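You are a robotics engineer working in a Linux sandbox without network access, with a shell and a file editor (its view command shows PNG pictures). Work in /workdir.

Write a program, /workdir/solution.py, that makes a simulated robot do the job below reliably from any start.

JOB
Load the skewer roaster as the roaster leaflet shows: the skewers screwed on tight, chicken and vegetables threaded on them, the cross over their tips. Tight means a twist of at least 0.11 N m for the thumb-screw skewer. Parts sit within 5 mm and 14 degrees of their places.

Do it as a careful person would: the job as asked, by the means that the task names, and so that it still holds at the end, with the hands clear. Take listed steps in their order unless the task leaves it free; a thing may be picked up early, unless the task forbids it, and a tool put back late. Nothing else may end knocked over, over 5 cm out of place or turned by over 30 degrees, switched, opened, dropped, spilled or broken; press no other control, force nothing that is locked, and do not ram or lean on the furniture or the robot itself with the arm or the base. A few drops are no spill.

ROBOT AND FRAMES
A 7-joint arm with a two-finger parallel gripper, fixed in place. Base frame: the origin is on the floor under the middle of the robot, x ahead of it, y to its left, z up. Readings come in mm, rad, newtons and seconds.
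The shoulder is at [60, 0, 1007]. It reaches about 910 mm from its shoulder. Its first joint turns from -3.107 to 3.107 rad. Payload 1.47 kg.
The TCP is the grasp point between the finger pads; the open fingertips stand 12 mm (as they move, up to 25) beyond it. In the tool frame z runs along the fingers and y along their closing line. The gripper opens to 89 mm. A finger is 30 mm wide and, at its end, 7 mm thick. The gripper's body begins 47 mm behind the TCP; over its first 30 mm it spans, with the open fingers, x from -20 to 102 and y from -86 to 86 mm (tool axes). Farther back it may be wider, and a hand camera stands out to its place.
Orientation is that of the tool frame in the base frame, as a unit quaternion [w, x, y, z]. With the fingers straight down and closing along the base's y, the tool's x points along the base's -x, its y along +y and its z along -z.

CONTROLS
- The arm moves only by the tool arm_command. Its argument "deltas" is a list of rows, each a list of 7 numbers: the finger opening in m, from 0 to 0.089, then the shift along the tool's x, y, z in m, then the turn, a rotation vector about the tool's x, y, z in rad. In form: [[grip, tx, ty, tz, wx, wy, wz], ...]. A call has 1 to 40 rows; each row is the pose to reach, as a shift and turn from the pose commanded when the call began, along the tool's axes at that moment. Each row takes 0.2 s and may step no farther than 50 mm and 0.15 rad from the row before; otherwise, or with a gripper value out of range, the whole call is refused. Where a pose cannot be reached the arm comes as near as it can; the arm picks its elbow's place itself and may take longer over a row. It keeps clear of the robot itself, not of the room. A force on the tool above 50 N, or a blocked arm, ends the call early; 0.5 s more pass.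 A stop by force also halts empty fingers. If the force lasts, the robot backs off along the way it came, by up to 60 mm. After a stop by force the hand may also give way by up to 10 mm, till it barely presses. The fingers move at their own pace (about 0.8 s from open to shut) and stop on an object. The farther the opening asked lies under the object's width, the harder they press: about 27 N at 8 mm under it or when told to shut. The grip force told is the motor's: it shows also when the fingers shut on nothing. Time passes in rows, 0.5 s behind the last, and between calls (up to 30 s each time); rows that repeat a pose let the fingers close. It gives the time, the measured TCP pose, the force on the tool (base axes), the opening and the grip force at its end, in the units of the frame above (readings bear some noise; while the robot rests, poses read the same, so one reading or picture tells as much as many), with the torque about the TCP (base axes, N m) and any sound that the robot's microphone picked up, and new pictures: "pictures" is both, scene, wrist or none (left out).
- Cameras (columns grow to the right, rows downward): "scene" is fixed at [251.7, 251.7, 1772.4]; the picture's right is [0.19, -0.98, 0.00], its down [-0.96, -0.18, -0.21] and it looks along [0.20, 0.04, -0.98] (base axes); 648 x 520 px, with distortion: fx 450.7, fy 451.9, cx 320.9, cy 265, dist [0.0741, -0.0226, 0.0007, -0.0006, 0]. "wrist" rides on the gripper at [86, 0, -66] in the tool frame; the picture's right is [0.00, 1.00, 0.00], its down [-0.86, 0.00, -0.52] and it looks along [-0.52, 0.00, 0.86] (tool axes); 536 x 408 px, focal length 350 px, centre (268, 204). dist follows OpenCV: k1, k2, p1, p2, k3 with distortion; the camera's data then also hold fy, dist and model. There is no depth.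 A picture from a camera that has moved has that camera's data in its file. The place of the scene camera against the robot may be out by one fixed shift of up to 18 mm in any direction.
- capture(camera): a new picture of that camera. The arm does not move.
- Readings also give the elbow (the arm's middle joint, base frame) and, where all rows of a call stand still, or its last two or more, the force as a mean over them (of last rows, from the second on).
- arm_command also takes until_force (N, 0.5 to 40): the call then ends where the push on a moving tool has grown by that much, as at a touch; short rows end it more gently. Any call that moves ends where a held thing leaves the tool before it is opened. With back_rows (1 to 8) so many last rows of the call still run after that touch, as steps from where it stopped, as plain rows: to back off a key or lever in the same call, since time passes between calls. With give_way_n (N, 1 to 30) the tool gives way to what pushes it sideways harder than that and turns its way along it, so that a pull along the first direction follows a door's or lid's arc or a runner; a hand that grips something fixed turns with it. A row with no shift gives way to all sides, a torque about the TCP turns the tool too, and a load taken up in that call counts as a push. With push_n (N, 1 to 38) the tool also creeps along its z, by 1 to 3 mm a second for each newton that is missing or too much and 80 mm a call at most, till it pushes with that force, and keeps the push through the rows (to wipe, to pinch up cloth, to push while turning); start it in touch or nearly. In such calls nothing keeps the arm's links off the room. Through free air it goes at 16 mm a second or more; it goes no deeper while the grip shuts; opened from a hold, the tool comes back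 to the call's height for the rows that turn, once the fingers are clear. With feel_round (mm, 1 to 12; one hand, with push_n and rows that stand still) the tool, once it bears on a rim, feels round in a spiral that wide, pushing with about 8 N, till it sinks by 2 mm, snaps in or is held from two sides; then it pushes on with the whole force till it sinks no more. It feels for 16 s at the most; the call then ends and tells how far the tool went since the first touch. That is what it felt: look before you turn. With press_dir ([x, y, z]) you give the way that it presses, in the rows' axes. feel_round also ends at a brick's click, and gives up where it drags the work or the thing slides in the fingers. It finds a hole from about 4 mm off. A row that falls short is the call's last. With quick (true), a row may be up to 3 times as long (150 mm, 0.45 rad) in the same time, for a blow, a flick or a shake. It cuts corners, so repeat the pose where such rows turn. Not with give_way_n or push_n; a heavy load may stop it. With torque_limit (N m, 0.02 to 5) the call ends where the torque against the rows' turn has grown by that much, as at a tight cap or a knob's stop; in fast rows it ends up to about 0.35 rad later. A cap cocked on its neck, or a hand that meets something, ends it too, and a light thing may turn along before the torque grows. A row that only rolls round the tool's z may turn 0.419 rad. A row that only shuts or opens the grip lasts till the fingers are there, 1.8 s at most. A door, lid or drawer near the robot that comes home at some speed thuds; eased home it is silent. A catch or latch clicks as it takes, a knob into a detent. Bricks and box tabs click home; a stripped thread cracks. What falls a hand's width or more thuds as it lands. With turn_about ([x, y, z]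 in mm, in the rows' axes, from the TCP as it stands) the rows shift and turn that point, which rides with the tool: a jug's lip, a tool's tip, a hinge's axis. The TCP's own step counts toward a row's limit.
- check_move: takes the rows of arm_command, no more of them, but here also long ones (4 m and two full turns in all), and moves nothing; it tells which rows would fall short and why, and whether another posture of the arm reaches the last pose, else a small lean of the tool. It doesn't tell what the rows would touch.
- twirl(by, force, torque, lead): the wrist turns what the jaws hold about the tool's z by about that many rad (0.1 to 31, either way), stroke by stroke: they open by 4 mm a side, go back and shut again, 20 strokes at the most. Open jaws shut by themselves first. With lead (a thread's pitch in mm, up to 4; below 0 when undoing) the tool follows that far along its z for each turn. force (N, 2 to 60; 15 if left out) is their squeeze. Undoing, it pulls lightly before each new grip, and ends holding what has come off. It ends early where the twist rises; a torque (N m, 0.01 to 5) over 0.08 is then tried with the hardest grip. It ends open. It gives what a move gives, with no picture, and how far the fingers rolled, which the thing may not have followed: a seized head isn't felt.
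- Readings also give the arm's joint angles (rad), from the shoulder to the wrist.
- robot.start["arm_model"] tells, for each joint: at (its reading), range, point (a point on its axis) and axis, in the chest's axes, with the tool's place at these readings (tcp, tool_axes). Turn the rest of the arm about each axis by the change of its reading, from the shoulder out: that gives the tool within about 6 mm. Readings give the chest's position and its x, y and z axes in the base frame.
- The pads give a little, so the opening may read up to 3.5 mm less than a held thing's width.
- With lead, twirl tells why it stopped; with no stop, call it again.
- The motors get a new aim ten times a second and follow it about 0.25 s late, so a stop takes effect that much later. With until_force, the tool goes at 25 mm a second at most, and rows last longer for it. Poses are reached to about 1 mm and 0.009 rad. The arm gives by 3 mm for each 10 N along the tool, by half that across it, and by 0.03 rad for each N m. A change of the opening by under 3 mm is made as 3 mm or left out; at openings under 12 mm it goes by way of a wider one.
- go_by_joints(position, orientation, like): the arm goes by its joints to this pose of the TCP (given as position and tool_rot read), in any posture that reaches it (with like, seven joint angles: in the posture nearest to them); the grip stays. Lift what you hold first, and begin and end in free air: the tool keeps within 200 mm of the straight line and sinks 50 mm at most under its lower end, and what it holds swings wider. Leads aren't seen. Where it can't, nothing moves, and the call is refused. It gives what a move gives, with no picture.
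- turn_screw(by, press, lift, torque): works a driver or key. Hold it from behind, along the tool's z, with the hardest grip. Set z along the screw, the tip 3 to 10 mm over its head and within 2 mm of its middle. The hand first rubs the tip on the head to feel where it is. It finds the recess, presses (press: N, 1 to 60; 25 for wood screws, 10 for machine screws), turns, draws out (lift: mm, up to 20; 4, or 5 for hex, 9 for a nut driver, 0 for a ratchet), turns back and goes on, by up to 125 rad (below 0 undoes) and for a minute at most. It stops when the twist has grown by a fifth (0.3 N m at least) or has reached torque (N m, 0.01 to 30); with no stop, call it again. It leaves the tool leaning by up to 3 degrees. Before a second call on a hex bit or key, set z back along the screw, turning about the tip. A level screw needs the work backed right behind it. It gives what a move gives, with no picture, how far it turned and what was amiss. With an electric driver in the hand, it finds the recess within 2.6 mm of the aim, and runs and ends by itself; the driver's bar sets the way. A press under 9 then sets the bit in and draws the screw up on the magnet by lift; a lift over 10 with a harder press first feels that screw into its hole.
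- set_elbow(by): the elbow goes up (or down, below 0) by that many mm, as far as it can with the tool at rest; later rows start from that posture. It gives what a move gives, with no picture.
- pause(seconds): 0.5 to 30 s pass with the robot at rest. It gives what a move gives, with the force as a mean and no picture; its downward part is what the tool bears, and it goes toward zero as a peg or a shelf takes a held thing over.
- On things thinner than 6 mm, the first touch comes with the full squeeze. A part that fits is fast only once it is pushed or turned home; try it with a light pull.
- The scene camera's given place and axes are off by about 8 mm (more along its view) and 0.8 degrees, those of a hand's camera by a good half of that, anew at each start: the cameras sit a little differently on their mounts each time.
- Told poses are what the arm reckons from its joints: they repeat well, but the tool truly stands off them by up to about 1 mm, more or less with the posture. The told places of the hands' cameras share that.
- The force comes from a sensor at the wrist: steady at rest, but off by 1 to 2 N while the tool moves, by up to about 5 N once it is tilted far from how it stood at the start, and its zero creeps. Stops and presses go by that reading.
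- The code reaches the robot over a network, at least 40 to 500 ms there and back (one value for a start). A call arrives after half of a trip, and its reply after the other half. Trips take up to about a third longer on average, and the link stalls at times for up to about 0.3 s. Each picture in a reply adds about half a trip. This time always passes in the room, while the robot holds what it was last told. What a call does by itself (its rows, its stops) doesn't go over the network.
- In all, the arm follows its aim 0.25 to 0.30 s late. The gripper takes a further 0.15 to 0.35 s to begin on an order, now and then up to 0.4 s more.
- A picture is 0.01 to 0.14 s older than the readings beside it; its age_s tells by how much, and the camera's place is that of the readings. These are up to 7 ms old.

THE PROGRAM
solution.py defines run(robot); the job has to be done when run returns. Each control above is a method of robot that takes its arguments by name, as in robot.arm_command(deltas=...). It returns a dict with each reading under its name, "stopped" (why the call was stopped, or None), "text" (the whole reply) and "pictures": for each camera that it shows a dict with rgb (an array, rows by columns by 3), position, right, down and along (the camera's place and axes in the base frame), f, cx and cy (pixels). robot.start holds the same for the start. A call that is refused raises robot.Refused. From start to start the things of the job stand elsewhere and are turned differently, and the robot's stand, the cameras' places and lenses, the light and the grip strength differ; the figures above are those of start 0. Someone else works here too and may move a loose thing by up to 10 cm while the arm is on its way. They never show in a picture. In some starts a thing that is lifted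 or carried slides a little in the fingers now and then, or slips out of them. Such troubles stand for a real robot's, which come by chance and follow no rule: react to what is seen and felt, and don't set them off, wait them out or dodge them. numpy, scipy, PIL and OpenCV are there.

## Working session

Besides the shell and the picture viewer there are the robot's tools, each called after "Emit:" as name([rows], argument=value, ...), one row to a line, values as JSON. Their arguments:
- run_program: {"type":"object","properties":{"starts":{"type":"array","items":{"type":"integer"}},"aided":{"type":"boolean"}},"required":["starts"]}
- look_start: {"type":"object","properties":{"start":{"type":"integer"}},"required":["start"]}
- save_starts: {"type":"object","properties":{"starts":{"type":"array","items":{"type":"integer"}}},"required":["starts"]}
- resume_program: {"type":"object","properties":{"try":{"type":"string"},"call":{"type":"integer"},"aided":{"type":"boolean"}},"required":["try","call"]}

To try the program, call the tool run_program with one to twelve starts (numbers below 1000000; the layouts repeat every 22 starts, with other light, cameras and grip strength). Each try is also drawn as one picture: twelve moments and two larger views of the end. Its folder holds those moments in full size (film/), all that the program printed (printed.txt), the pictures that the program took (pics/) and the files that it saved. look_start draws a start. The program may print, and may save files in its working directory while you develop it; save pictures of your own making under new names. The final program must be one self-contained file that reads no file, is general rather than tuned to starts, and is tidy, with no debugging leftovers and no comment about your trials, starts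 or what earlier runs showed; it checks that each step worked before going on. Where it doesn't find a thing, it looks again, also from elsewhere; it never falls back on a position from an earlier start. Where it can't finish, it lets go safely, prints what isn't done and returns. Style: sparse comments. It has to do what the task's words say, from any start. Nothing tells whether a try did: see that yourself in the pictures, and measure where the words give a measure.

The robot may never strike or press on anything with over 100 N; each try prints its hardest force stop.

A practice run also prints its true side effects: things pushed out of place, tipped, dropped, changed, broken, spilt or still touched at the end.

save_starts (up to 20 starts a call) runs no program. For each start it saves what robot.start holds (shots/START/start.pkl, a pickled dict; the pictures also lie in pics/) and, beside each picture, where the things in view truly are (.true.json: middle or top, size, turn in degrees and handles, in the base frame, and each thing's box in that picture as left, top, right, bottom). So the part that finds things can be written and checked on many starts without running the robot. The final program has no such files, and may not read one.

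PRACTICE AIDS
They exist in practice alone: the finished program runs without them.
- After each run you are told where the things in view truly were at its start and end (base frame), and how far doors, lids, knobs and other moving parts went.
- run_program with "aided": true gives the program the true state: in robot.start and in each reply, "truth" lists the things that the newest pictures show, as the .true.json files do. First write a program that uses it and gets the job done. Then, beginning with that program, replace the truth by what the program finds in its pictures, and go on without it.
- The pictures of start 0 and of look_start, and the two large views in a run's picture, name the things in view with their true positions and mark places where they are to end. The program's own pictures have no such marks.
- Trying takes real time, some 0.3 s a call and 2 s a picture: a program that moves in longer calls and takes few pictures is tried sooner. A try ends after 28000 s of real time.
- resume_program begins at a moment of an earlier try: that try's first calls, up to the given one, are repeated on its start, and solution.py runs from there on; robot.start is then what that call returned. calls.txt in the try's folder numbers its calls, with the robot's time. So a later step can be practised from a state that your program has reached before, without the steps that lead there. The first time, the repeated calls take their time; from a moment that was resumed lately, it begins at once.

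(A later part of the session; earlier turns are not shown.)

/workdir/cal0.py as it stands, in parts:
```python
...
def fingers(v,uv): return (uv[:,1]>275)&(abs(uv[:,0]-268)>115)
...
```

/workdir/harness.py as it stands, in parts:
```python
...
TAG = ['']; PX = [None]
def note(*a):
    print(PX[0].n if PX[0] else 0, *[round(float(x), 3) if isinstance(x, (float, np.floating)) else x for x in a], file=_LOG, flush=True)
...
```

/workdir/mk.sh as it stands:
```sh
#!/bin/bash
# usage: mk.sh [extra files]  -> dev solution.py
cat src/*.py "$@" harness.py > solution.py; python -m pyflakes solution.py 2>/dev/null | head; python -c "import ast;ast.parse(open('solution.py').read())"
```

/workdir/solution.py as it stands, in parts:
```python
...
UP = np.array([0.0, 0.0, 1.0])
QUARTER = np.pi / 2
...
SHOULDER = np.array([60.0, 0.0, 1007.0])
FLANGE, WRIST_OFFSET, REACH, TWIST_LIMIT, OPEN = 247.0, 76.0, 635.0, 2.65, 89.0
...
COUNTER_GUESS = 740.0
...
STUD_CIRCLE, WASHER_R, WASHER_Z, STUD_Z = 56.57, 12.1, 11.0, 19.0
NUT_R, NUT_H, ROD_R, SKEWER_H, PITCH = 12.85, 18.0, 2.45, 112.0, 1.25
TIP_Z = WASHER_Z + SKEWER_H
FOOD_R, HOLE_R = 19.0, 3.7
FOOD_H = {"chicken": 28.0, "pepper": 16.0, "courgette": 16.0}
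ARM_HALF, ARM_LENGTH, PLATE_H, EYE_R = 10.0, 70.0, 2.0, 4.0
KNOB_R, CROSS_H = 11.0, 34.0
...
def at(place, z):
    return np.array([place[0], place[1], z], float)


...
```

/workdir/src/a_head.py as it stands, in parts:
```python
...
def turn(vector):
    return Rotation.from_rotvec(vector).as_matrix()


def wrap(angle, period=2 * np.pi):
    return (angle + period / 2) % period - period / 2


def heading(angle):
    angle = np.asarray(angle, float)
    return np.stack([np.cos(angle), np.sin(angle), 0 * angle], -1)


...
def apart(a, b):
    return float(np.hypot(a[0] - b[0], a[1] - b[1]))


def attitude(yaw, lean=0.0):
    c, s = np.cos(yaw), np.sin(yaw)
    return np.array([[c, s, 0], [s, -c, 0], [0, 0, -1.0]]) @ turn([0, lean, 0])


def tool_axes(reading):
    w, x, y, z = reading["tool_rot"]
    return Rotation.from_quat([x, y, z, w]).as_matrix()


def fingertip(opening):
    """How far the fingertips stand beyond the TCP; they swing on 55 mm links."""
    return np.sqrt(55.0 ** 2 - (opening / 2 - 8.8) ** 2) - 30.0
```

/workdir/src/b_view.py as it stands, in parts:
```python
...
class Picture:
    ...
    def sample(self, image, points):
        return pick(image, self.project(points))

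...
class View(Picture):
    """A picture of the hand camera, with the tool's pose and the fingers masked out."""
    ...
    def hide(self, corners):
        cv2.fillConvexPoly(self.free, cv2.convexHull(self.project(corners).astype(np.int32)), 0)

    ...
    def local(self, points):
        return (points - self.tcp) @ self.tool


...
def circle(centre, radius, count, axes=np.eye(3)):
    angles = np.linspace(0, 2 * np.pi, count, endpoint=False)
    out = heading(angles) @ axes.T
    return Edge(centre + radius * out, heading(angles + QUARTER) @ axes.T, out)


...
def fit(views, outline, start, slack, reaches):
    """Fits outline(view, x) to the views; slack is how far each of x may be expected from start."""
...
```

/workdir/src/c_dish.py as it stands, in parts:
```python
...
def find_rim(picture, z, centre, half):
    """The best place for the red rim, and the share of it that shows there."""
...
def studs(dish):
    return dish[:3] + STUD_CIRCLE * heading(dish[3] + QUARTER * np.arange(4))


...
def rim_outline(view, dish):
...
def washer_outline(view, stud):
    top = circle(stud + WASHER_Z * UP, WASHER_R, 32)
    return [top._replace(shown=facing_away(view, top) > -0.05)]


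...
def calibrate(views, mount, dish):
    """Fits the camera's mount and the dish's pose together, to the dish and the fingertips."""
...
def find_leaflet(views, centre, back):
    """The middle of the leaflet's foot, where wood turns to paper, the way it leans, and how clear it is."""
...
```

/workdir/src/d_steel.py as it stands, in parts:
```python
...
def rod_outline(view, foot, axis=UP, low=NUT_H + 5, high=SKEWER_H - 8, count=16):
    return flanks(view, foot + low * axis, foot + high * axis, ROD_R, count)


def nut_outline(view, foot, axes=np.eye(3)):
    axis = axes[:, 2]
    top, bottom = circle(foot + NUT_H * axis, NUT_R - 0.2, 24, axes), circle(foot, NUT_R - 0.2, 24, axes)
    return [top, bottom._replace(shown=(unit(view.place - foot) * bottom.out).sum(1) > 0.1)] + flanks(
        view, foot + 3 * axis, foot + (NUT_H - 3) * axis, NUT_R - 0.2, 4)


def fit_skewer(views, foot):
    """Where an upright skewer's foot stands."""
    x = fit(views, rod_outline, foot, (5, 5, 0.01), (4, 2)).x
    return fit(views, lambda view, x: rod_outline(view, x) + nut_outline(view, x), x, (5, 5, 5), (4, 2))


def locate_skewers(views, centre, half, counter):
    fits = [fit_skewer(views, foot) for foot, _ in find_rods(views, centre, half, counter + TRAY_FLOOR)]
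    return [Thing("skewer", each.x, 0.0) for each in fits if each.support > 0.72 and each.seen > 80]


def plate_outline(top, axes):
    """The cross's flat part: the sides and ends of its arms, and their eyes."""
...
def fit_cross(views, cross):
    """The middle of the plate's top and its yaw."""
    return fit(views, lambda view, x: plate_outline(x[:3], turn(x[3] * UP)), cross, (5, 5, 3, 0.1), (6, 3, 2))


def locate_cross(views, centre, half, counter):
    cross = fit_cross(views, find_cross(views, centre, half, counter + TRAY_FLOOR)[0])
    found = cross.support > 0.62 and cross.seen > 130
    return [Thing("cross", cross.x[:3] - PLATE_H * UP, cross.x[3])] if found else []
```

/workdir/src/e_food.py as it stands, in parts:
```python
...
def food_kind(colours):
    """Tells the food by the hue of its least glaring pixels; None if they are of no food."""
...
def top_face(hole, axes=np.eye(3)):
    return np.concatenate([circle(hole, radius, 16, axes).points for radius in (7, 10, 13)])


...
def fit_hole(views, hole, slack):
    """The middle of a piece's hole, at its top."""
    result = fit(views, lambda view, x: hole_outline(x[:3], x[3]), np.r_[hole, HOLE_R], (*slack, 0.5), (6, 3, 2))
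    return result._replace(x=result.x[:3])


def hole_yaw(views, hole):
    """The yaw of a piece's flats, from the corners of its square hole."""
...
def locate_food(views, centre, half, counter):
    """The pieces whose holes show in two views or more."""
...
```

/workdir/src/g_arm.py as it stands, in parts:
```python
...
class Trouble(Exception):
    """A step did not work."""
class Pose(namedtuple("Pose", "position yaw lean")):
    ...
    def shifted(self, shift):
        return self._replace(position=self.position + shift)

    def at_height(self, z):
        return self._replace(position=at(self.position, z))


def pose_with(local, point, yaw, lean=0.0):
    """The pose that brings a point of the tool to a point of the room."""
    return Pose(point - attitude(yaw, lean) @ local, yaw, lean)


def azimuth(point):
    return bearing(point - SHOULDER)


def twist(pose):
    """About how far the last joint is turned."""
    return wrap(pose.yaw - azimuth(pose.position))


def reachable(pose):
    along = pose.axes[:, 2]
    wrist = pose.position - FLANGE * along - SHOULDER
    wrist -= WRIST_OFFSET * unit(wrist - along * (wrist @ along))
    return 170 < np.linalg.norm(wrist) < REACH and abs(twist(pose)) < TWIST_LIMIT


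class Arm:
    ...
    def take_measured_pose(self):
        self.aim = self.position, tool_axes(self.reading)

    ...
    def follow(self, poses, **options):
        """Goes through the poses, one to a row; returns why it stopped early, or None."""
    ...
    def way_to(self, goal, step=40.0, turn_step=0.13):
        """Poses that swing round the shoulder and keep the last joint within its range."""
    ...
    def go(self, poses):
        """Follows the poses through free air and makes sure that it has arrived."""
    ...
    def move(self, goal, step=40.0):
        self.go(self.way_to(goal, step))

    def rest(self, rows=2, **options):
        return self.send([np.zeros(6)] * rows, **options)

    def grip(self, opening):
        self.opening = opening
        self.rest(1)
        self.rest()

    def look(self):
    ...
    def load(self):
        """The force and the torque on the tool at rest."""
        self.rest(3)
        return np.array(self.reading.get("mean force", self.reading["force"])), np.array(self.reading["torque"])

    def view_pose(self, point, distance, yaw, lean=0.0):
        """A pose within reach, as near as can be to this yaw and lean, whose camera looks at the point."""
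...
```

```bash
cd /workdir; python - <<'E'
s=open('src/g_arm.py').read()
s=s.replace('''    def rest(self, rows=2''','''    def feel(self, goal, step, force):
        """Moves until the tool meets something; tells whether it did."""
        stopped = self.follow(self.way_to(goal, step) + [goal], until_force=force)
        if stopped and "force" not in stopped:
            raise Trouble("the arm was stopped: " + stopped)
        return bool(stopped)

    def roll(self, angle):
        position, yaw, _ = self.pose
        turns = np.linspace(0, angle, int(abs(angle) / 0.4) + 2)[1:]
        stopped = self.follow([Pose(position, yaw + each, 0.0) for each in turns])
        if stopped:
            raise Trouble("the wrist was stopped: " + stopped)

    def straighten(self):
        """Brings the elbow back over the arm, high above the counter."""
        around, wrist = azimuth(self.position), np.clip(-self.reading["joint angles"][6], -2, 2)
        pose = Pose(at(SHOULDER + 380 * heading(around), SHOULDER[2] + 60), around + wrist, 0.0)
        x, y, z, w = Rotation.from_matrix(pose.axes).as_quat()
        self.move(pose)
        self.reading = self.robot.go_by_joints(position=pose.position.tolist(), orientation=[w, x, y, z],
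                                               like=[around, -0.3, 0, 2.0, 0, 1.4, -wrist])
        self.take_measured_pose()

    def rest(self, rows=2''')
s=s.replace('''        self.rest(1)
        self.rest()
''','''        self.rest(1)
        self.rest(3)
''')
open('src/g_arm.py','w').write(s)
E
cat > src/h_room.py <<'E'
# ---------------------------------------------------------------- clearance

def slab(xs, ys, z):
    return [[x, y, z] for x in xs for y in ys]


def hand_points(opening):
    """Points on the underside of the hand, in the tool frame."""
    half, tip, points = opening / 2, fingertip(opening), []
    for back, thickness in ((0, 0), (0, 7), (14, 12), (28, 18), (40, 40)):
        points += slab((-15, -5, 5, 15), (-half - thickness, half + thickness), tip - back)
    points += slab(np.linspace(-20, 102, 9), np.linspace(-86, 86, 13), -47)
    points += slab(np.linspace(-48, 125, 10), np.linspace(-86, 86, 10), -85)
    points += slab(np.linspace(-55, 55, 7), np.linspace(-55, 55, 7), -150)
    return np.array(points)


def cylinders(kind):
    """Radius and height of the upright cylinders that hold a thing."""
    if kind in FOOD_H:
        return [(FOOD_R + 1.5, FOOD_H[kind])]
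    return [(NUT_R, NUT_H), (ROD_R, SKEWER_H)] if kind == "skewer" else [(ARM_LENGTH + 1, PLATE_H), (16, CROSS_H)]


def posts(thing):
    return [(*thing.foot[:2], radius, thing.foot[2] + height) for radius, height in cylinders(thing.kind)]


def leaflet_posts(foot, back):
    return [(*(foot + side * heading(back + QUARTER) + share * LEAFLET_DEPTH * heading(back))[:2], 20,
             foot[2] + share * LEAFLET_TOP + 10)
            for side in np.linspace(-LEAFLET_HALF, LEAFLET_HALF, 15) for share in np.linspace(0.1, 1, 7)]


def gaps(pose, points, obstacles):
    """How far each point of the tool is beside each obstacle, and how far above it."""
    world, obstacles = pose.position + points @ pose.axes.T, np.array(obstacles)
    beside = np.linalg.norm(world[:, None, :2] - obstacles[:, :2], axis=2) - obstacles[:, 2]
    return beside, world[:, 2:] - obstacles[:, 3]


def clearance(pose, points, obstacles):
    return np.maximum(*gaps(pose, points, obstacles)).min() if len(obstacles) else np.inf


def clear_height(pose, points, obstacles):
    """The least height at which the tool passes well over what lies under this pose."""
    beside, above = gaps(pose, points, obstacles)
    return pose.position[2] + 12 - above[beside < 22].min()


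E
cat > src/i_job.py <<'E'
# ---------------------------------------------------------------- the job

# A part in the hand: as it stood, the grasp, and its foot in the tool frame.
Held = namedtuple("Held", "thing grasp foot")
NUT_GRIP, NUT_LEAN, NUT_SWEEP = np.array([-5.0, 0.0, 15.0]), -0.36, 0.55
STROKE, TIGHT = 4.8, 0.17
APPROACH = {"skewer": 24.0, "cross": 40.0, "chicken": 47.0, "pepper": 47.0, "courgette": 47.0}
FOOD_GRIP = 35.0


def grasp_pose(thing, yaw, lean):
    """Puts the fingers' end edge on the part's axis, at a height that suits the part."""
    height = {"skewer": SKEWER_H - 38, "cross": 16, "chicken": 8}.get(thing.kind, 3.5)
    off_centre = -min(10.0, 25 * lean) if thing.kind in FOOD_H else 0.0
    tip = fingertip(FOOD_GRIP if thing.kind in FOOD_H else 20)
    height += (15 + off_centre) * np.sin(lean)
    return pose_with(np.array([off_centre, 0, tip]), thing.foot + height * UP, yaw, lean)


class Job:
    def __init__(self, robot):
        self.robot, self.arm = robot, Arm(robot)
        self.dish = self.back = self.held = None
        self.stacks = [[] for _ in range(4)]
        self.things, self.leaflet = [], []
        self.capped = False

    # What stands where

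    @property
    def counter(self):
        return COUNTER_GUESS if self.dish is None else self.dish[2]

    def stack_height(self, stud):
        return WASHER_Z + sum(FOOD_H.get(kind, NUT_H) for kind in self.stacks[stud])

    def stack_posts(self, stud):
        place, stack = studs(self.dish)[stud], self.stacks[stud]
        if not stack:
            return []
        return [(*place[:2], ROD_R, place[2] + TIP_Z),
                (*place[:2], FOOD_R + 1.5 if stack[1:] else NUT_R, place[2] + self.stack_height(stud))]

    def obstacles(self, but=None):
        found = self.leaflet + [post for thing in self.things if thing is not but for post in posts(thing)]
        if self.dish is not None:
            found += [post for stud in range(4) for post in self.stack_posts(stud)]
            if self.capped:
                found.append((*self.dish[:2], ARM_LENGTH, self.counter + self.stack_height(0) + CROSS_H))
        return found

    def tool_points(self):
        points = [hand_points(self.arm.opening)]
        if self.held:
            radius = cylinders(self.held.thing.kind)[0][0]
            points += [self.held.foot + circle(0, share * radius, 16).points @ self.held.grasp.axes for share in (0.4, 1)]
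        return np.concatenate(points)

    # Moving and looking

    def travel(self, goal):
        """Rises, crosses as low as the things on the way allow, and comes down on the goal."""
        arm, points = self.arm, self.tool_points()
        obstacles = self.obstacles() + [(0, 0, 1e4, self.counter + 20)]
        way = [arm.pose] + arm.way_to(goal, 28)
        heights = np.array([max(pose.position[2], clear_height(pose, points, obstacles)) for pose in way])
        rows = np.arange(len(way))
        heights = (heights - 25 * np.abs(rows[:, None] - rows)).max(1)

        def plumb(pose, start, end):
            return [pose.at_height(z) for z in np.linspace(start, end, int(np.ceil(abs(end - start) / 20)) + 1)[1:]]

        arm.go(plumb(way[0], way[0].position[2], heights[0])
               + [pose.at_height(z) for pose, z in zip(way[1:], heights[1:])]
               + plumb(way[-1], heights[-1], goal.position[2]))

    def look_at(self, point, distance, yaw, lean=0.0):
        points, obstacles = self.tool_points(), self.obstacles()
        for farther in (0, 30, 60, 100, 150):
            pose = self.arm.view_pose(point, distance + farther, yaw, lean)
            if clearance(pose, points, obstacles) > 15:
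                break
        else:
            raise Trouble("there is no room to look")
        self.travel(pose)
        return self.look()

    def look(self):
        view = self.arm.look()
        if self.held:
            foot = view.world(self.held.foot)
            for radius, height in cylinders(self.held.thing.kind):
                view.hide(np.concatenate([circle(foot + z * UP, radius + 2, 12).points for z in (0, height)]))
        return view

    def look_around(self, point, distance, twists, lean=0.0):
        """Views of a point from several sides, beginning with the side that the camera is on."""
        twists = sorted(twists, reverse=bool(self.arm.reading["joint angles"][6] < 0))
        return [self.look_at(point, distance, azimuth(point) + each, lean) for each in twists]

    def unwind(self):
        if abs(self.arm.reading["joint angles"][2]) > 1.1 and not self.held:
            self.travel(self.arm.view_pose(self.dish[:3], 380, self.arm.pose.yaw))
            self.arm.straighten()

    # Finding things

    def dish_candidates(self):
        ahead = at(SHOULDER + [450, 0, 0], self.counter)
        scene = Picture(self.robot.start["pictures"]["scene"])
        for picture in (View(self.robot.start, self.arm.mount), scene):
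            place, score = find_rim(picture, self.counter, ahead, 500)
            if score > 0.25:
                yield at(place, self.counter)
        for around in (0, 0.7, -0.7, 1.4, -1.4):
            spot = at(SHOULDER + 520 * heading(around), self.counter)
            place, score = find_rim(self.look_at(spot, 450, around + 1.5, 0.3), self.counter, spot, 350)
            if score > 0.25:
                yield at(place, self.counter)

    def find_dish(self):
        self.arm.straighten()
        for centre in self.dish_candidates():
            side = -np.sign(self.arm.reading["joint angles"][6]) or 1
            views = [self.look_at(centre, distance, azimuth(centre) + side * wrist, lean)
                     for distance, wrist, lean in ((330, 1.8, 0), (300, 0.6, 0.45), (260, -0.6, 0), (260, -1.8, 0))]
            place, _ = find_rim(views[0], self.counter, centre, 130)
            dish = calibrate(views, self.arm.mount, at(place, self.counter))
            note('dish', dish, self.arm.mount.true_place - self.arm.mount.place)  # dev
            if dish.support > 0.8:
                self.dish = dish.x
                return
        raise Trouble("the dish was not found")

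    def roaster_outline(self, view, dish):
        edges = rim_outline(view, dish)
        for stud, place in enumerate(studs(dish)):
            if self.stacks[stud]:
                edges += rod_outline(view, place, low=self.stack_height(stud) + 4, high=TIP_Z - 7, count=12)
            else:
                edges += washer_outline(view, place)
        return edges

    def track_dish(self, view):
        """Refits the dish to a view from nearby; tells whether it is still about there."""
        dish = fit([view], self.roaster_outline, self.dish, (3, 3, 0.3, 0.03), (6, 3, 2))
        note('track', dish.x - self.dish, dish.support, dish.seen)  # dev
        if dish.support < 0.5 or dish.seen < 30:
            return False
        self.dish = np.r_[dish.x[:2], self.counter, dish.x[3]]
        return True

    def find_dish_again(self):
        self.travel(self.arm.pose.at_height(self.counter + 260))
        views = self.look_around(self.dish[:3], 400, (-0.7, 0.7), 0.2)
        place, _ = find_rim(views[-1], self.counter, self.dish, 150)
        slack = (10, 10, 0.3, 0.2)
        x = fit(views, rim_outline, np.r_[place[:2], self.dish[2:]], slack, (10, 4)).x
        fits = [fit(views, self.roaster_outline, x + [0, 0, 0, yaw], slack, (6, 3, 2)) for yaw in np.arange(-0.75, 0.8, 0.125)]
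        dish = max(fits, key=lambda each: each.support)
        note('dish again', dish.x - self.dish, dish.support)  # dev
        if dish.support < 0.6:
            raise Trouble("the dish is lost")
        self.dish = np.r_[dish.x[:2], self.counter, dish.x[3]]

    def register(self, views, centre, half, kind=None):
        """Adds the loose things that the views show to the known ones; returns them."""
        seen = locate_food(views, centre, half, self.counter)
        if kind in (None, "skewer") and not all(self.stacks):
            seen += locate_skewers(views, centre, half, self.counter)
        if kind in (None, "cross"):
            seen += locate_cross(views, centre, half, self.counter)
        mounted = [place for place, stack in zip(studs(self.dish), self.stacks) if stack]
        seen = [thing for thing in seen if all(apart(thing.foot, place) > 15 for place in mounted)]
        self.things = seen + [old for old in self.things if all(
            apart(old.foot, new.foot) > 20 and not old.kind == new.kind == "cross" for new in seen)]
        return seen

    def survey(self, spot):
        self.unwind()
        views = self.look_around(spot, 400, (-1.7, 0, 1.7), 0.25)
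        seen = self.register(views, spot, 280)
        note('survey', spot, [t.kind[:2] for t in seen])  # dev
        return views

    def spots(self):
        around = azimuth(self.dish[:3]) if self.back is None else self.back
        spots = [self.dish[:3] + distance * heading(around + side * angle) for distance, angle in
                 ((290, QUARTER), (380, 1.0), (450, 1.75), (60, np.pi)) for side in (1, -1)]
        return spots[:-1]

    def take_stock(self):
        centre = self.dish[:3]
        left, right = self.spots()[:2]
        behind = centre + 150 * heading(azimuth(centre))
        views = self.survey(left) + [self.look_at(behind, 470, azimuth(centre) + 2.4, 0.1)] + self.survey(right)
        foot, back, clearness = find_leaflet(views, behind, azimuth(centre))
        note('leaflet', foot, back, clearness)  # dev
        self.back = back if clearness > 0.4 else azimuth(centre)
        if clearness > 0.4:
            self.leaflet = leaflet_posts(foot, back)

    # Taking things

    def best_grasp(self, thing):
        """The cost and the pose of the freest and most upright grasp within reach."""
        points, obstacles = hand_points(APPROACH[thing.kind]), self.obstacles(but=thing)
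        if thing.kind in ("chicken", "pepper"):
            yaws = thing.yaw + QUARTER * np.arange(4)
        else:
            yaws = azimuth(thing.foot) + np.arange(-2.4, 2.5, 0.2)
        options = [(np.inf, None)]
        for yaw in yaws:
            for lean in np.arange(0, 0.86, 0.05):
                pose = grasp_pose(thing, yaw, lean)
                if reachable(pose) and reachable(pose.shifted(50 * UP)):
                    room = clearance(pose, points, obstacles)
                    if room > -3:
                        options.append((60 * lean + 2 * abs(twist(pose)) + 4 * max(10 - room, 0), pose))
                    break
        return min(options, key=lambda option: option[0])

    def choose(self, kind):
        """The handiest known thing of a kind; looks round the counter if there is none."""
        spots = iter(self.spots())
        while True:
            options = [(self.best_grasp(thing)[0] + apart(thing.foot, self.dish) / 15, thing)
                       for thing in self.things if thing.kind == kind]
            cost, thing = min(options, key=lambda option: option[0], default=(np.inf, None))
            if cost < np.inf:
                return thing
            spot = next(spots, None)
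            if spot is None:
                raise Trouble(f"no {kind} was found within reach")
            self.survey(spot)

    def confirm(self, thing, views):
        """The thing as these views show it."""
        self.things = [other for other in self.things if other is not thing]
        seen = self.register(views, thing.foot, 130, thing.kind)
        near = [other for other in seen if other.kind == thing.kind and apart(other.foot, thing.foot) < 12]
        if not near:
            raise Trouble(f"the {thing.kind} is not where it was")
        return near[0]

    def take(self, thing):
        arm, kind = self.arm, thing.kind
        self.unwind()
        arm.grip(OPEN)
        height = cylinders(kind)[-1][1]
        views = self.look_around(thing.foot + height / 2 * UP, 200 if kind in FOOD_H else 260, (-0.7, 0.7))
        thing = self.confirm(thing, views)
        grasp = self.best_grasp(thing)[1]
        if grasp is None:
            raise Trouble(f"the {kind} cannot be grasped")
        arm.opening = APPROACH[kind]
        self.travel(grasp.shifted((50 if kind != "cross" else 45) * UP))
        view = self.look()
        thing = self.refine(thing, views + [view])
        grasp = grasp_pose(thing, grasp.yaw, grasp.lean)
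        note('take', thing, 'twist', twist(grasp), 'lean', grasp.lean, 'room', clearance(grasp, hand_points(APPROACH[kind]), self.obstacles(but=next(t for t in self.things if apart(t.foot, thing.foot) < 12))), truth_error(thing))  # dev
        arm.move(grasp.at_height(arm.position[2]))
        if arm.feel(grasp, 5, 5):
            raise Trouble(f"the fingers met something over the {kind}")
        arm.grip(FOOD_GRIP if kind in FOOD_H else 0.0)
        if kind in FOOD_H and arm.squeeze < 2.5:
            arm.grip(FOOD_GRIP - 3)
        note('grip', arm.width, arm.squeeze, arm.position - grasp.position)  # dev
        self.things = [other for other in self.things if apart(other.foot, thing.foot) > 12]
        self.held = Held(thing, grasp, (thing.foot - arm.position) @ tool_axes(arm.reading))
        self.check_grip()
        arm.move(grasp.shifted(12 * UP), 4)
        self.check_grip()
        self.in_hand(arm.look())  # dev

    def refine(self, thing, views):
        if thing.kind == "skewer":
            result = fit_skewer(views, thing.foot)
            moved = fit(views[-1:], lambda view, x: rod_outline(view, x) + nut_outline(view, x), result.x, (.1, .1, .1), (2,))
            better = thing._replace(foot=result.x)
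        elif thing.kind == "cross":
            result = fit_cross(views, np.r_[thing.foot + PLATE_H * UP, thing.yaw])
            moved = fit_cross(views[-1:], result.x)
            better = thing._replace(foot=result.x[:3] - PLATE_H * UP, yaw=result.x[3])
        else:
            rise = (FOOD_H[thing.kind] - HOLE_SUNK) * UP
            result = fit_hole(views, thing.foot + rise, (2, 2, 2))
            moved = fit_hole(views[-1:], result.x, (1, 1, 0.1))
            better = thing._replace(foot=result.x - rise, yaw=hole_yaw(views, result.x))
        note('refine', better.foot - thing.foot, result.support, moved.support, moved.seen)  # dev
        if moved.support < 0.5:
            raise Trouble(f"the {thing.kind} has moved")
        return better

    def holding(self):
        kind, width = self.held.thing.kind, self.arm.width
        if kind in FOOD_H:
            return self.arm.squeeze > 1
        return abs(width - 2 * (ROD_R if kind == "skewer" else KNOB_R)) < (2.5 if kind == "skewer" else 4)

    def check_grip(self):
        if not self.holding():
            raise Trouble(f"the {self.held.thing.kind} is not in the fingers")

    def in_hand(self, view):
        """Measures where the held part is now."""
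        thing, grasp, foot = self.held
        foot, yaw = view.world(foot), thing.yaw + self.arm.pose.yaw - grasp.yaw
        across = view.tool[:, 1]
        if thing.kind == "skewer":
            def outline(view, x):
                axes = turn(x[3] * across)
                return rod_outline(view, x[:3], axes[:, 2], high=66) + nut_outline(view, x[:3], axes)
            result = fit([view], outline, np.r_[foot, 0], (3, 3, 0.3, 0.002), (10, 4, 2))
            now = result.x[:3]
        elif thing.kind == "cross":
            result = fit([view], lambda view, x: plate_outline(x[:3], turn(x[4] * across) @ turn(x[3] * UP)),
                         np.r_[foot + PLATE_H * UP, yaw, 0], (3, 3, 3, 0.05, 0.05), (10, 4, 2))
            now = result.x[:3] - PLATE_H * UP
            thing = thing._replace(yaw=thing.yaw + result.x[3] - yaw)
        else:
            rise = (FOOD_H[thing.kind] - HOLE_SUNK) * UP
            result = fit_hole([view], foot + rise, (3, 3, 0.1))
            now = result.x - rise
        note('in hand', view.local(now) - self.held.foot, result.x[3:], result.support, result.seen, 'grip', self.arm.width, self.arm.squeeze)  # dev
        if result.support < 0.5:
            raise Trouble(f"the {thing.kind} has shifted in the fingers")
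        self.held = Held(thing, grasp, view.local(now))

    def carrying(self, foot, yaw):
        """The pose that has the held part stand upright at foot, with the tool at this yaw."""
        return pose_with(self.held.foot, foot, yaw, self.held.grasp.lean)

    def let_go(self):
        arm, kind = self.arm, self.held.thing.kind
        arm.grip(APPROACH[kind])
        self.held = None
        arm.move(arm.pose.shifted(50 * UP), 15)

    def set_down(self, foot, yaw):
        thing, grasp, _ = self.held
        self.travel(self.carrying(foot + 10 * UP, yaw))
        self.arm.feel(self.carrying(foot - 6 * UP, yaw), 1, 3)
        thing = Thing(thing.kind, at(self.arm.position + tool_axes(self.arm.reading) @ self.held.foot, foot[2]),
                      thing.yaw + yaw - grasp.yaw)
        self.let_go()
        self.things.append(thing)
        return thing

    def hover(self, pose_for):
        """Brings the held part over its place, and measures both from there."""
        for _ in range(3):
            self.travel(pose_for())
            self.check_grip()
            view = self.look()
            if self.track_dish(view):
                self.in_hand(View(self.arm.reading, self.arm.mount))
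                return
            self.find_dish_again()
        raise Trouble("the dish does not stay in place")

    # Skewers

    def nut_pose(self, stud, yaw):
        return pose_with(NUT_GRIP, studs(self.dish)[stud] + (WASHER_Z + NUT_H - 4) * UP, yaw, NUT_LEAN)

    def nut_yaw(self, stud, others):
        """The yaw to begin tightening at, and how much room the hand has through the turn."""
        outward, places = self.dish[3] + stud * QUARTER, studs(self.dish)
        obstacles = self.leaflet + [post for thing in self.things if thing.kind != "skewer" for post in posts(thing)]
        obstacles += [post for other in others for post in posts(Thing("skewer", places[other] + WASHER_Z * UP, 0))]
        options = [(-np.inf, outward)]
        for change in np.arange(-3.1, 3.2, 0.1):
            poses = [self.nut_pose(stud, outward + change + each) for each in (NUT_SWEEP / 2, 0, -NUT_SWEEP / 2)]
            if all(reachable(pose) and reachable(pose.shifted(115 * UP)) for pose in poses):
                room = min(clearance(pose, hand_points(40), obstacles) for pose in poses)
                options.append((min(room, 15) - 2 * abs(change), poses[0].yaw))
        return max(options)

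    def skewer_order(self):
        """The order of the studs that leaves the hand most room at each nut; far from the skewers first."""
        rooms = {}

        def merit(order):
            for k, stud in enumerate(order):
                key = stud, frozenset(order[:k])
                if key not in rooms:
                    rooms[key] = self.nut_yaw(*key)[0]
            worst = min(rooms[stud, frozenset(order[:k])] for k, stud in enumerate(order))
            return min(worst, 8) + sum(k * places[stud] @ right for k, stud in enumerate(order)) / 200

        places, right = studs(self.dish) - self.dish[:3], heading(self.back - QUARTER)
        return max(permutations(range(4)), key=merit)

    def screw_on(self, stud):
        arm = self.arm
        self.take(self.choose("skewer"))
        if self.held.grasp.lean > 0:
            self.take(self.set_down(self.dish[:3] + DISH_FLOOR * UP, self.held.grasp.yaw))

        def over_stud(height):
            place = studs(self.dish)[stud]
            return self.carrying(place + (STUD_Z + height) * UP, azimuth(place) + STROKE / 2)

        self.hover(lambda: over_stud(16))
        arm.move(over_stud(4), 6)
        touched = arm.feel(over_stud(-4), 0.7, 2.5)
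        note('stud', touched, arm.position - over_stud(0).position, arm.load())  # dev
        if not touched:
            raise Trouble("the nut missed the stud")
        arm.move(over_stud(-1))
        arm.roll(-STROKE)
        note('stroke', arm.load())  # dev
        before = arm.load()[0]
        caught = arm.feel(arm.pose.shifted(4 * UP), 0.7, 3)
        note('pull', caught, arm.position - over_stud(0).position, arm.load()[0] - before)  # dev
        if not caught:
            raise Trouble("the thread did not catch")
        level = over_stud(-1).position
        arm.move(arm.pose._replace(position=level, lean=0.0))
        self.held = None
        self.stacks[stud] = ["skewer"]
        self.run_down(int((STUD_Z - WASHER_Z) / PITCH * 2 * np.pi / STROKE))

    def run_down(self, strokes):
        """Spins the skewer down by its rod, which slips in the fingers once the nut is seated."""
        arm = self.arm
        for _ in range(strokes):
            arm.grip(14.0)
            arm.roll(STROKE)
            arm.grip(0.0)
            arm.follow([arm.pose.shifted(-UP)])
            arm.roll(-STROKE)
            note('stroke', arm.width, arm.load())  # dev
        arm.grip(APPROACH["skewer"])
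        arm.move(arm.pose.shifted(55 * UP), 15)

    def twist_on_nut(self, stud, zero):
        """The clockwise torque that the hand puts on the nut, against a reading with open fingers."""
        force, torque = (value - tool_axes(self.arm.reading) @ bias for value, bias in zip(self.arm.load(), zero))
        return torque[2] + np.cross(self.arm.position - studs(self.dish)[stud], force)[2] / 1000

    def tighten(self, stud):
        arm = self.arm
        arm.opening = 40.0
        for _ in range(3):
            room, yaw = self.nut_yaw(stud, [other for other in range(4) if other != stud and self.stacks[other]])
            if room < -6:
                raise Trouble("there is no room to grip the nut")
            self.travel(self.nut_pose(stud, yaw).shifted(115 * UP))
            if self.track_dish(self.look()):
                break
            self.find_dish_again()
        arm.move(self.nut_pose(stud, yaw).shifted(115 * UP))
        best = 0
        for _ in range(6):
            arm.move(self.nut_pose(stud, yaw).at_height(arm.pose.position[2]))
            if arm.feel(self.nut_pose(stud, yaw), 5, 5):
                raise Trouble("the fingers met something over the nut")
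            zero = [tool_axes(arm.reading).T @ value for value in arm.load()]
            arm.grip(0.0)
            if abs(arm.width - 2 * NUT_R) > 3.5:
                raise Trouble("the nut is not in the fingers")
            log = []  # dev
            for turned in np.arange(0.05, NUT_SWEEP + 0.01, 0.05):
                arm.follow([self.nut_pose(stud, yaw - turned)])
                best = self.twist_on_nut(stud, zero)
                log.append(round(best, 3))  # dev
                if best > TIGHT:
                    break
            note('tighten', room, twist(arm.pose), arm.width, np.array(log))  # dev
            arm.grip(40.0)
            if best > TIGHT:
                break
            arm.move(self.nut_pose(stud, yaw))
        arm.move(arm.pose.shifted(115 * UP), 20)
        if best < TIGHT:
            raise Trouble("the skewer is not tight")

    # Food

    def placing_yaw(self, foot, part_yaw):
        """The tool's yaw that sets the held part square with part_yaw, with most room."""
        thing, grasp, _ = self.held
        points = hand_points(APPROACH[thing.kind])
        obstacles = [post for post in self.obstacles() if apart(post, foot) > 5]
        options = []
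        for yaw in grasp.yaw + part_yaw - thing.yaw + QUARTER * np.arange(4):
            pose = self.carrying(foot, yaw)
            if reachable(pose) and reachable(pose.at_height(self.counter + TIP_Z + 70)):
                options.append((min(clearance(pose, points, obstacles), 8) - 2 * abs(twist(pose)), yaw))
        if not options:
            raise Trouble(f"the {thing.kind}'s place is out of reach")
        return max(options)[1]

    def slip_on(self, pose_at, lowest):
        """Lowers the held part over the tips; pose_at(height) has its foot that far over them."""
        arm, offset = self.arm, np.zeros(3)
        forward = heading(pose_at(0).yaw)
        for guess in (0, 1.5, -1.5, 3, -3, 4.5, -4.5):
            arm.move(pose_at(3).shifted(offset + guess * forward), 10)
            before = arm.load()[0]
            if not arm.feel(pose_at(-9).shifted(offset + guess * forward), 1, 3):
                shift = offset + guess * forward
                touched = arm.feel(pose_at(lowest + 3).shifted(shift), 3, 4) or arm.feel(pose_at(lowest).shifted(shift), 1, 3)
                return touched, arm.position[2] - pose_at(0).position[2]
            note('blocked', guess, arm.position - pose_at(0).position, (arm.load()[0] - before) @ attitude(pose_at(0).yaw))  # dev
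            arm.move(arm.pose.at_height(pose_at(3).position[2]))
        raise Trouble(f"the {self.held.thing.kind} does not go over the tip")

    def thread(self, stud, kind):
        arm = self.arm
        self.take(self.choose(kind))
        seat = self.stack_height(stud) - TIP_Z
        yaw = self.placing_yaw(studs(self.dish)[stud] + (TIP_Z + max(seat, -60)) * UP, self.dish[3] + QUARTER / 2)

        def over_tip(height):
            return self.carrying(studs(self.dish)[stud] + (TIP_Z + height) * UP, yaw)

        self.hover(lambda: over_tip(32))
        points, rods = hand_points(FOOD_GRIP), [self.stack_posts(each)[0] for each in range(4)]
        body = points[points[:, 2] < -40]
        lowest = next(height for height in np.arange(seat - 4, 0) if clearance(over_tip(height), body, [
            (x, y, 10, top) for x, y, _, top in rods]) > 2.5)
        touched, height = self.slip_on(over_tip, lowest)
        note('threaded', kind, touched, 'over seat', height - seat, 'lowest', lowest - seat, 'twist', twist(arm.pose))  # dev
        self.let_go()
        self.stacks[stud].append(kind)
        top = studs(self.dish)[stud] + self.stack_height(stud) * UP
        view = self.look_at(top, 230, yaw)
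        shows = food_kind(view.sample(view.rgb, top_face(top)))
        if shows != kind:
            self.stacks[stud].pop()
            raise Trouble(f"the {kind} does not show on its skewer")

    # The cross

    def cap(self):
        self.take(self.choose("cross"))
        seat = self.stack_height(0) - TIP_Z
        first = self.placing_yaw(self.dish[:3] + (TIP_Z + seat) * UP, self.dish[3])

        def over_tips(height):
            thing, grasp, _ = self.held
            yaw = first + wrap(grasp.yaw + self.dish[3] - thing.yaw - first, QUARTER)
            return self.carrying(self.dish[:3] + (TIP_Z + height) * UP, yaw)

        self.hover(lambda: over_tips(14))
        touched, height = self.slip_on(over_tips, seat - 5)
        note('capped', touched, 'over seat', height - seat)  # dev
        self.let_go()
        self.capped = True
        self.arm.opening = OPEN
        views = self.look_around(self.dish[:3] + 100 * UP, 260, (-0.8, 0.8))
        goal = self.dish + [0, 0, self.stack_height(0) + PLATE_H, 0]
        cross = fit_cross(views, goal)
        note('cross', cross.x - goal, cross.support)  # dev
        if cross.support < 0.5 or np.abs(cross.x - goal)[:3].max() > 4:
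            raise Trouble("the cross does not sit on the skewers")

    # The whole

    def recover(self):
        """Leaves the hand empty and over the things, with a held part put back."""
        if self.held and self.holding():
            self.set_down(self.held.thing.foot, self.held.grasp.yaw)
        self.held = None
        self.arm.grip(max(self.arm.opening, self.arm.width + 10) if self.arm.width < 50 else self.arm.opening)
        self.arm.move(self.arm.pose.at_height(max(self.arm.position[2], self.counter + 165)), 20)

    def attempt(self, step, *arguments):
        for _ in range(4):
            try:
                TAG[0] = step.__name__; note('==', step.__name__, *arguments)  # dev
                return step(*arguments)
            except Trouble as trouble:
                note('TROUBLE', trouble)  # dev
                last = trouble
                self.recover()
        raise last

    def load_roaster(self):
        self.attempt(self.find_dish)
        self.attempt(self.take_stock)
        for stud in self.skewer_order():
            self.attempt(self.screw_on, stud)
            self.attempt(self.tighten, stud)
        front_right = int(round(wrap(self.back - 1.5 * QUARTER - self.dish[3]) / QUARTER))
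        vegetables = ["pepper" if (stud - front_right) % 2 == 0 else "courgette" for stud in range(4)]
        for layer in (["chicken"] * 4, vegetables, ["chicken"] * 4):
            for stud, kind in enumerate(layer):
                self.attempt(self.thread, stud, kind)
        self.attempt(self.cap)


def run(robot):
    job = Job(robot)
    try:
        job.load_roaster()
        print("The roaster is loaded.")
    except Trouble as trouble:
        print("Not finished:", trouble)
E
cat >> harness.py <<'E'
def truth_error(thing):
    T = [t for t in getattr(PX[0], 'truth', []) if thing.kind in t['name']]
    if not T: return ''
    t = min(T, key=lambda t: apart(t['centre'], thing.foot))
    return 'ERR %s %.0f' % (thing.foot - at(t['centre'], t['foot_top_z'][0]), np.degrees(wrap(thing.yaw - np.radians(t['yaw']), QUARTER)))
E
./mk.sh
```

```text
(no output)
```

Emit:
run_program(starts=[0], aided=true)

```text
start 0: the program ran to its end; ended at 1844 s after 1147 calls; force stops 0; side effects: none; picture: runs/015_start0/film.png
truly, at the start (base frame, mm): spiced chicken chunk middle [354.0, 585.0, 758.0], turned -64.0 degrees; spiced chicken chunk middle [513.0, 624.0, 754.0], turned -115.0 degrees; red pepper chunk middle [486.0, 508.0, 752.0], turned -45.0 degrees; spiced chicken chunk middle [199.0, 541.0, 754.0], turned 166.0 degrees; spiced chicken chunk middle [384.0, 511.0, 758.0], turned 20.0 degrees; courgette round middle [387.0, 409.0, 752.0], turned -25.0 degrees; spiced chicken chunk middle [291.0, 559.0, 758.0], turned 75.0 degrees; spiced chicken chunk middle [334.0, 462.0, 758.0], turned 45.0 degrees; courgette round middle [338.0, 359.0, 752.0], turned -5.0 degrees; spiced chicken chunk middle [232.0, 465.0, 758.0],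 turned 30.0 degrees; spiced chicken chunk middle [285.0, 429.0, 758.0], turned -19.0 degrees; red pepper chunk middle [453.0, 452.0, 752.0], turned 130.0 degrees; top cross middle [758.0, 157.0, 761.0], turned -41.0 degrees; thumb-screw skewer middle [608.0, 58.0, 800.0], turned -41.0 degrees; thumb-screw skewer middle [684.0, -7.0, 800.0], turned -41.0 degrees; thumb-screw skewer middle [652.0, 109.0, 800.0], turned -41.0 degrees
truly, at the end (base frame, mm): spiced chicken chunk middle [600.0, 304.0, 827.0], turned -45.0 degrees; spiced chicken chunk middle [542.0, 248.0, 827.0], turned -135.0 degrees; red pepper chunk middle [543.0, 248.0, 805.0], turned -133.0 degrees; spiced chicken chunk middle [486.0, 306.0, 827.0], turned 134.0 degrees; spiced chicken chunk middle [544.0, 362.0, 783.0], turned 45.0 degrees; courgette round middle [599.0, 305.0, 805.0], turned -93.0 degrees; spiced chicken chunk middle [543.0, 249.0, 783.0], turned 45.0 degrees; spiced chicken chunk middle [599.0, 305.0, 783.0], turned 50.0 degrees; courgette round middle [487.0, 306.0, 805.0], turned -25.0 degrees; spiced chicken chunk middle [544.0, 362.0, 827.0], turned 45.0 degrees; spiced chicken chunk middle [486.0, 306.0, 783.0], turned -35.0 degrees; red pepper chunk middle [544.0, 362.0, 805.0], turned 133.0 degrees; top cross middle [543.0, 305.0, 858.0], turned -46.0 degrees; thumb-screw skewer middle [486.0, 306.0, 807.0], turned 129.0 degrees; thumb-screw skewer middle [542.0, 249.0, 807.0], turned 124.0 degrees; thumb-screw skewer middle [543.0, 362.0, 807.0], turned 0.0 degrees
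The roaster is loaded.
```

```bash
cd /workdir; cut -c1-230 runs/015_start0/log.txt | sed 's/Thing(kind=//; s/np.float64//g; s/array//g' | awk 'NR<=62 || /TROUBLE|blocked|threaded|capped|cross|END|tighten/' | grep -v "STOP stopped in row.*force"
```

```text
0 == find_dish
12 dish Fit(x=([544.2 , 302.14, 740.07,  -0.  ]), support=(0.98671875), seen=np.int64(1280)) [ 0.91 -0.04  5.7 ]
12 == take_stock
19 survey [390.68 548.17 740.07] ['ch', 'ch', 'ch', 'ch', 'co', 'ch', 'ch', 'ch', 'ch', 'co', 'pe', 'pe']
29 survey [697.73  56.11 740.07] ['sk', 'sk', 'sk', 'sk', 'cr']
29 leaflet [753.92 370.23 740.07] 0.82 0.707
29 == screw_on 1
37 refine [-0.04 -0.23 -0.05] 0.87 0.851 74
37 take 'skewer', foot=([653.11, 108.19, 744.06]), yaw=0.0) twist 0.0 lean 0.0 room 34.193 ERR [ 1.11 -0.81  0.06] 41
41 grip 4.8 25.3 [ 0.39  1.11 -0.05]
44 in hand [ 0.   -1.38  0.06] [-0.] 0.823 62 grip 4.8 25.2
48 track [-0.22  0.   -0.12 -0.  ] 0.958 167
48 in hand [-1.46 -0.12  2.85] [0.] 0.871 62 grip 4.8 25.7
51 stud True [-0.11 -0.11 -3.3 ] (([ 0.63, -0.71,  0.03]), ([0.01, 0.04, 0.  ]))
56 stroke (([-1.44, -3.22, -4.08]), ([-0.05,  0.13,  0.01]))
59 pull True [-1.41 -1.11 -3.5 ] [-1.02 -0.09  3.62]
72 stroke 4.8 (([0.32, 3.34, 0.36]), ([0.05, 0.06, 0.02]))
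82 stroke 4.8 (([0.6 , 3.67, 0.26]), ([0.01, 0.01, 0.02]))
92 stroke 4.8 (([0.09, 3.56, 0.13]), ([0.08, 0.04, 0.02]))
102 stroke 4.8 (([0.95, 3.4 , 0.  ]), ([0.08, 0.11, 0.02]))
112 stroke 4.8 (([ 0.54,  3.65, -0.09]), ([0.02, 0.02, 0.02]))
122 stroke 4.8 (([-0.21,  2.84,  1.17]), ([0.01, 0.04, 0.02]))
132 stroke 4.8 (([ 0.58,  3.32, -0.18]), ([ 0.12, -0.03,  0.02]))
142 stroke 4.8 (([-2.88, -0.7 ,  2.87]), ([-0.02,  0.07,  0.  ]))
146 == tighten 1
149 track [ 0.76  2.48 -0.57 -0.  ] 0.967 241
175 tighten 13.6 1.381 25.3 [0.07 0.08 0.08 0.08 0.13 0.12 0.12 0.16 0.15 0.17]
178 == screw_on 2
186 refine [-0.03 -0.07 -0.27] 0.865 0.797 74
186 take 'skewer', foot=([608.67,  56.56, 743.6 ]), yaw=0.0) twist 0.0 lean 0.0 room 32.812 ERR [ 0.67 -1.44 -0.4 ] 41
190 grip 4.8 25.6 [-0.47  0.14  0.62]
194 in hand [-0.08 -0.72  0.09] [0.] 0.828 64 grip 4.8 25.5
198 track [-0.42  0.42 -0.15  0.  ] 0.979 187
198 in hand [-1.54  0.37  2.82] [0.] 0.922 64 grip 4.8 25.5
201 stud True [ 0.22 -0.51 -3.28] (([ 0.4 , -0.15, -0.34]), ([0.04, 0.  , 0.  ]))
205 stroke (([ 0.35, -0.07, -1.12]), ([0.03, 0.01, 0.  ]))
208 pull False [-0.18 -0.01  3.22] [-0.08  0.04 -0.03]
208 TROUBLE the thread did not catch
216 == screw_on 2
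224 refine [-0.03 -0.2  -0.11] 0.91 0.919 74
224 take 'skewer', foot=([610.19,  56.49, 743.26]), yaw=0.0) twist 0.0 lean 0.0 room 33.161 ERR [ 0.19 -1.51 -0.74] 39
228 grip 4.8 25.0 [-0.09 -0.09 -0.15]
230 in hand [ 0.1  -0.18  0.1 ] [-0.] 0.823 62 grip 4.8 25.6
234 track [-0.89  0.14 -0.24 -0.  ] 0.979 188
234 in hand [-1.44  0.17  2.7 ] [0.] 0.935 62 grip 4.8 25.2
237 stud True [ 0.16 -0.25 -3.9 ] (([ 0.36, -0.59, -1.81]), ([0.04, 0.02, 0.01]))
241 stroke (([ 0.07,  0.  , -0.86]), ([0., 0., 0.]))
244 pull False [-0.14 -0.05  3.4 ] [ 0.06  0.15 -0.04]
244 TROUBLE the thread did not catch
252 == screw_on 2
260 refine [ 0.18 -0.43  0.21] 0.865 0.892 74
260 take 'skewer', foot=([611.43,  56.15, 743.61]), yaw=0.0) twist 0.001 lean 0.0 room 33.557 ERR [ 0.43 -0.85 -0.39] 39
264 grip 4.8 25.4 [-0.23 -0.45 -0.3 ]
266 in hand [-0.04 -0.13  0.11] [0.] 0.823 62 grip 4.8 25.2
269 track [-0.17  0.08 -0.21 -0.  ] 0.984 187
269 in hand [-1.78 -0.05  5.45] [0.] 0.891 64 grip 4.8 25.7
281 TROUBLE the thread did not catch
408 == tighten 2
440 tighten 14.6 2.017 25.3 [0.05 0.05 0.07 0.07 0.1  0.11 0.1  0.15 0.12 0.16 0.24]
559 == tighten 0
585 tighten 13.8 -1.28 25.3 [0.03 0.06 0.04 0.1  0.11 0.12 0.15 0.16 0.22]
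616 TROUBLE the thread did not catch
739 == tighten 3
761 tighten 15.0 -2.127 25.6 [0.08 0.08 0.11 0.1  0.16 0.16 0.21]
787 threaded chicken False over seat 17.279 lowest 18.0 twist 0.295
815 threaded chicken False over seat 17.868 lowest 18.0 twist 0.143
830 TROUBLE the chicken has moved
842 TROUBLE the chicken is not where it was
868 threaded chicken False over seat 18.066 lowest 18.0 twist 0.137
894 threaded chicken False over seat 18.231 lowest 18.0 twist 0.28
921 threaded courgette True over seat 0.225 lowest -4.0 twist -0.674
950 threaded pepper True over seat -0.264 lowest -4.0 twist 0.144
976 threaded courgette True over seat -0.916 lowest -4.0 twist -0.023
1002 threaded pepper True over seat 0.462 lowest -4.0 twist 0.278
1032 threaded chicken True over seat -0.209 lowest -4.0 twist 0.268
1060 threaded chicken True over seat 0.287 lowest -4.0 twist 0.116
1088 threaded chicken True over seat 0.63 lowest -4.0 twist 0.174
1114 threaded chicken True over seat 0.205 lowest -4.0 twist 0.289
1128 take 'cross', foot=([759.4 , 155.3 , 744.24]), yaw=(0.07482715914217102)) twist 0.0 lean 0.05 room 43.419 ERR [ 1.4  -1.7   0.24] -45
1140 capped True over seat 0.514
1147 cross [0.94 0.27 0.5  0.  ] 0.906
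1147 END calls 1147 sim 1844.4 cpu 33.31
```

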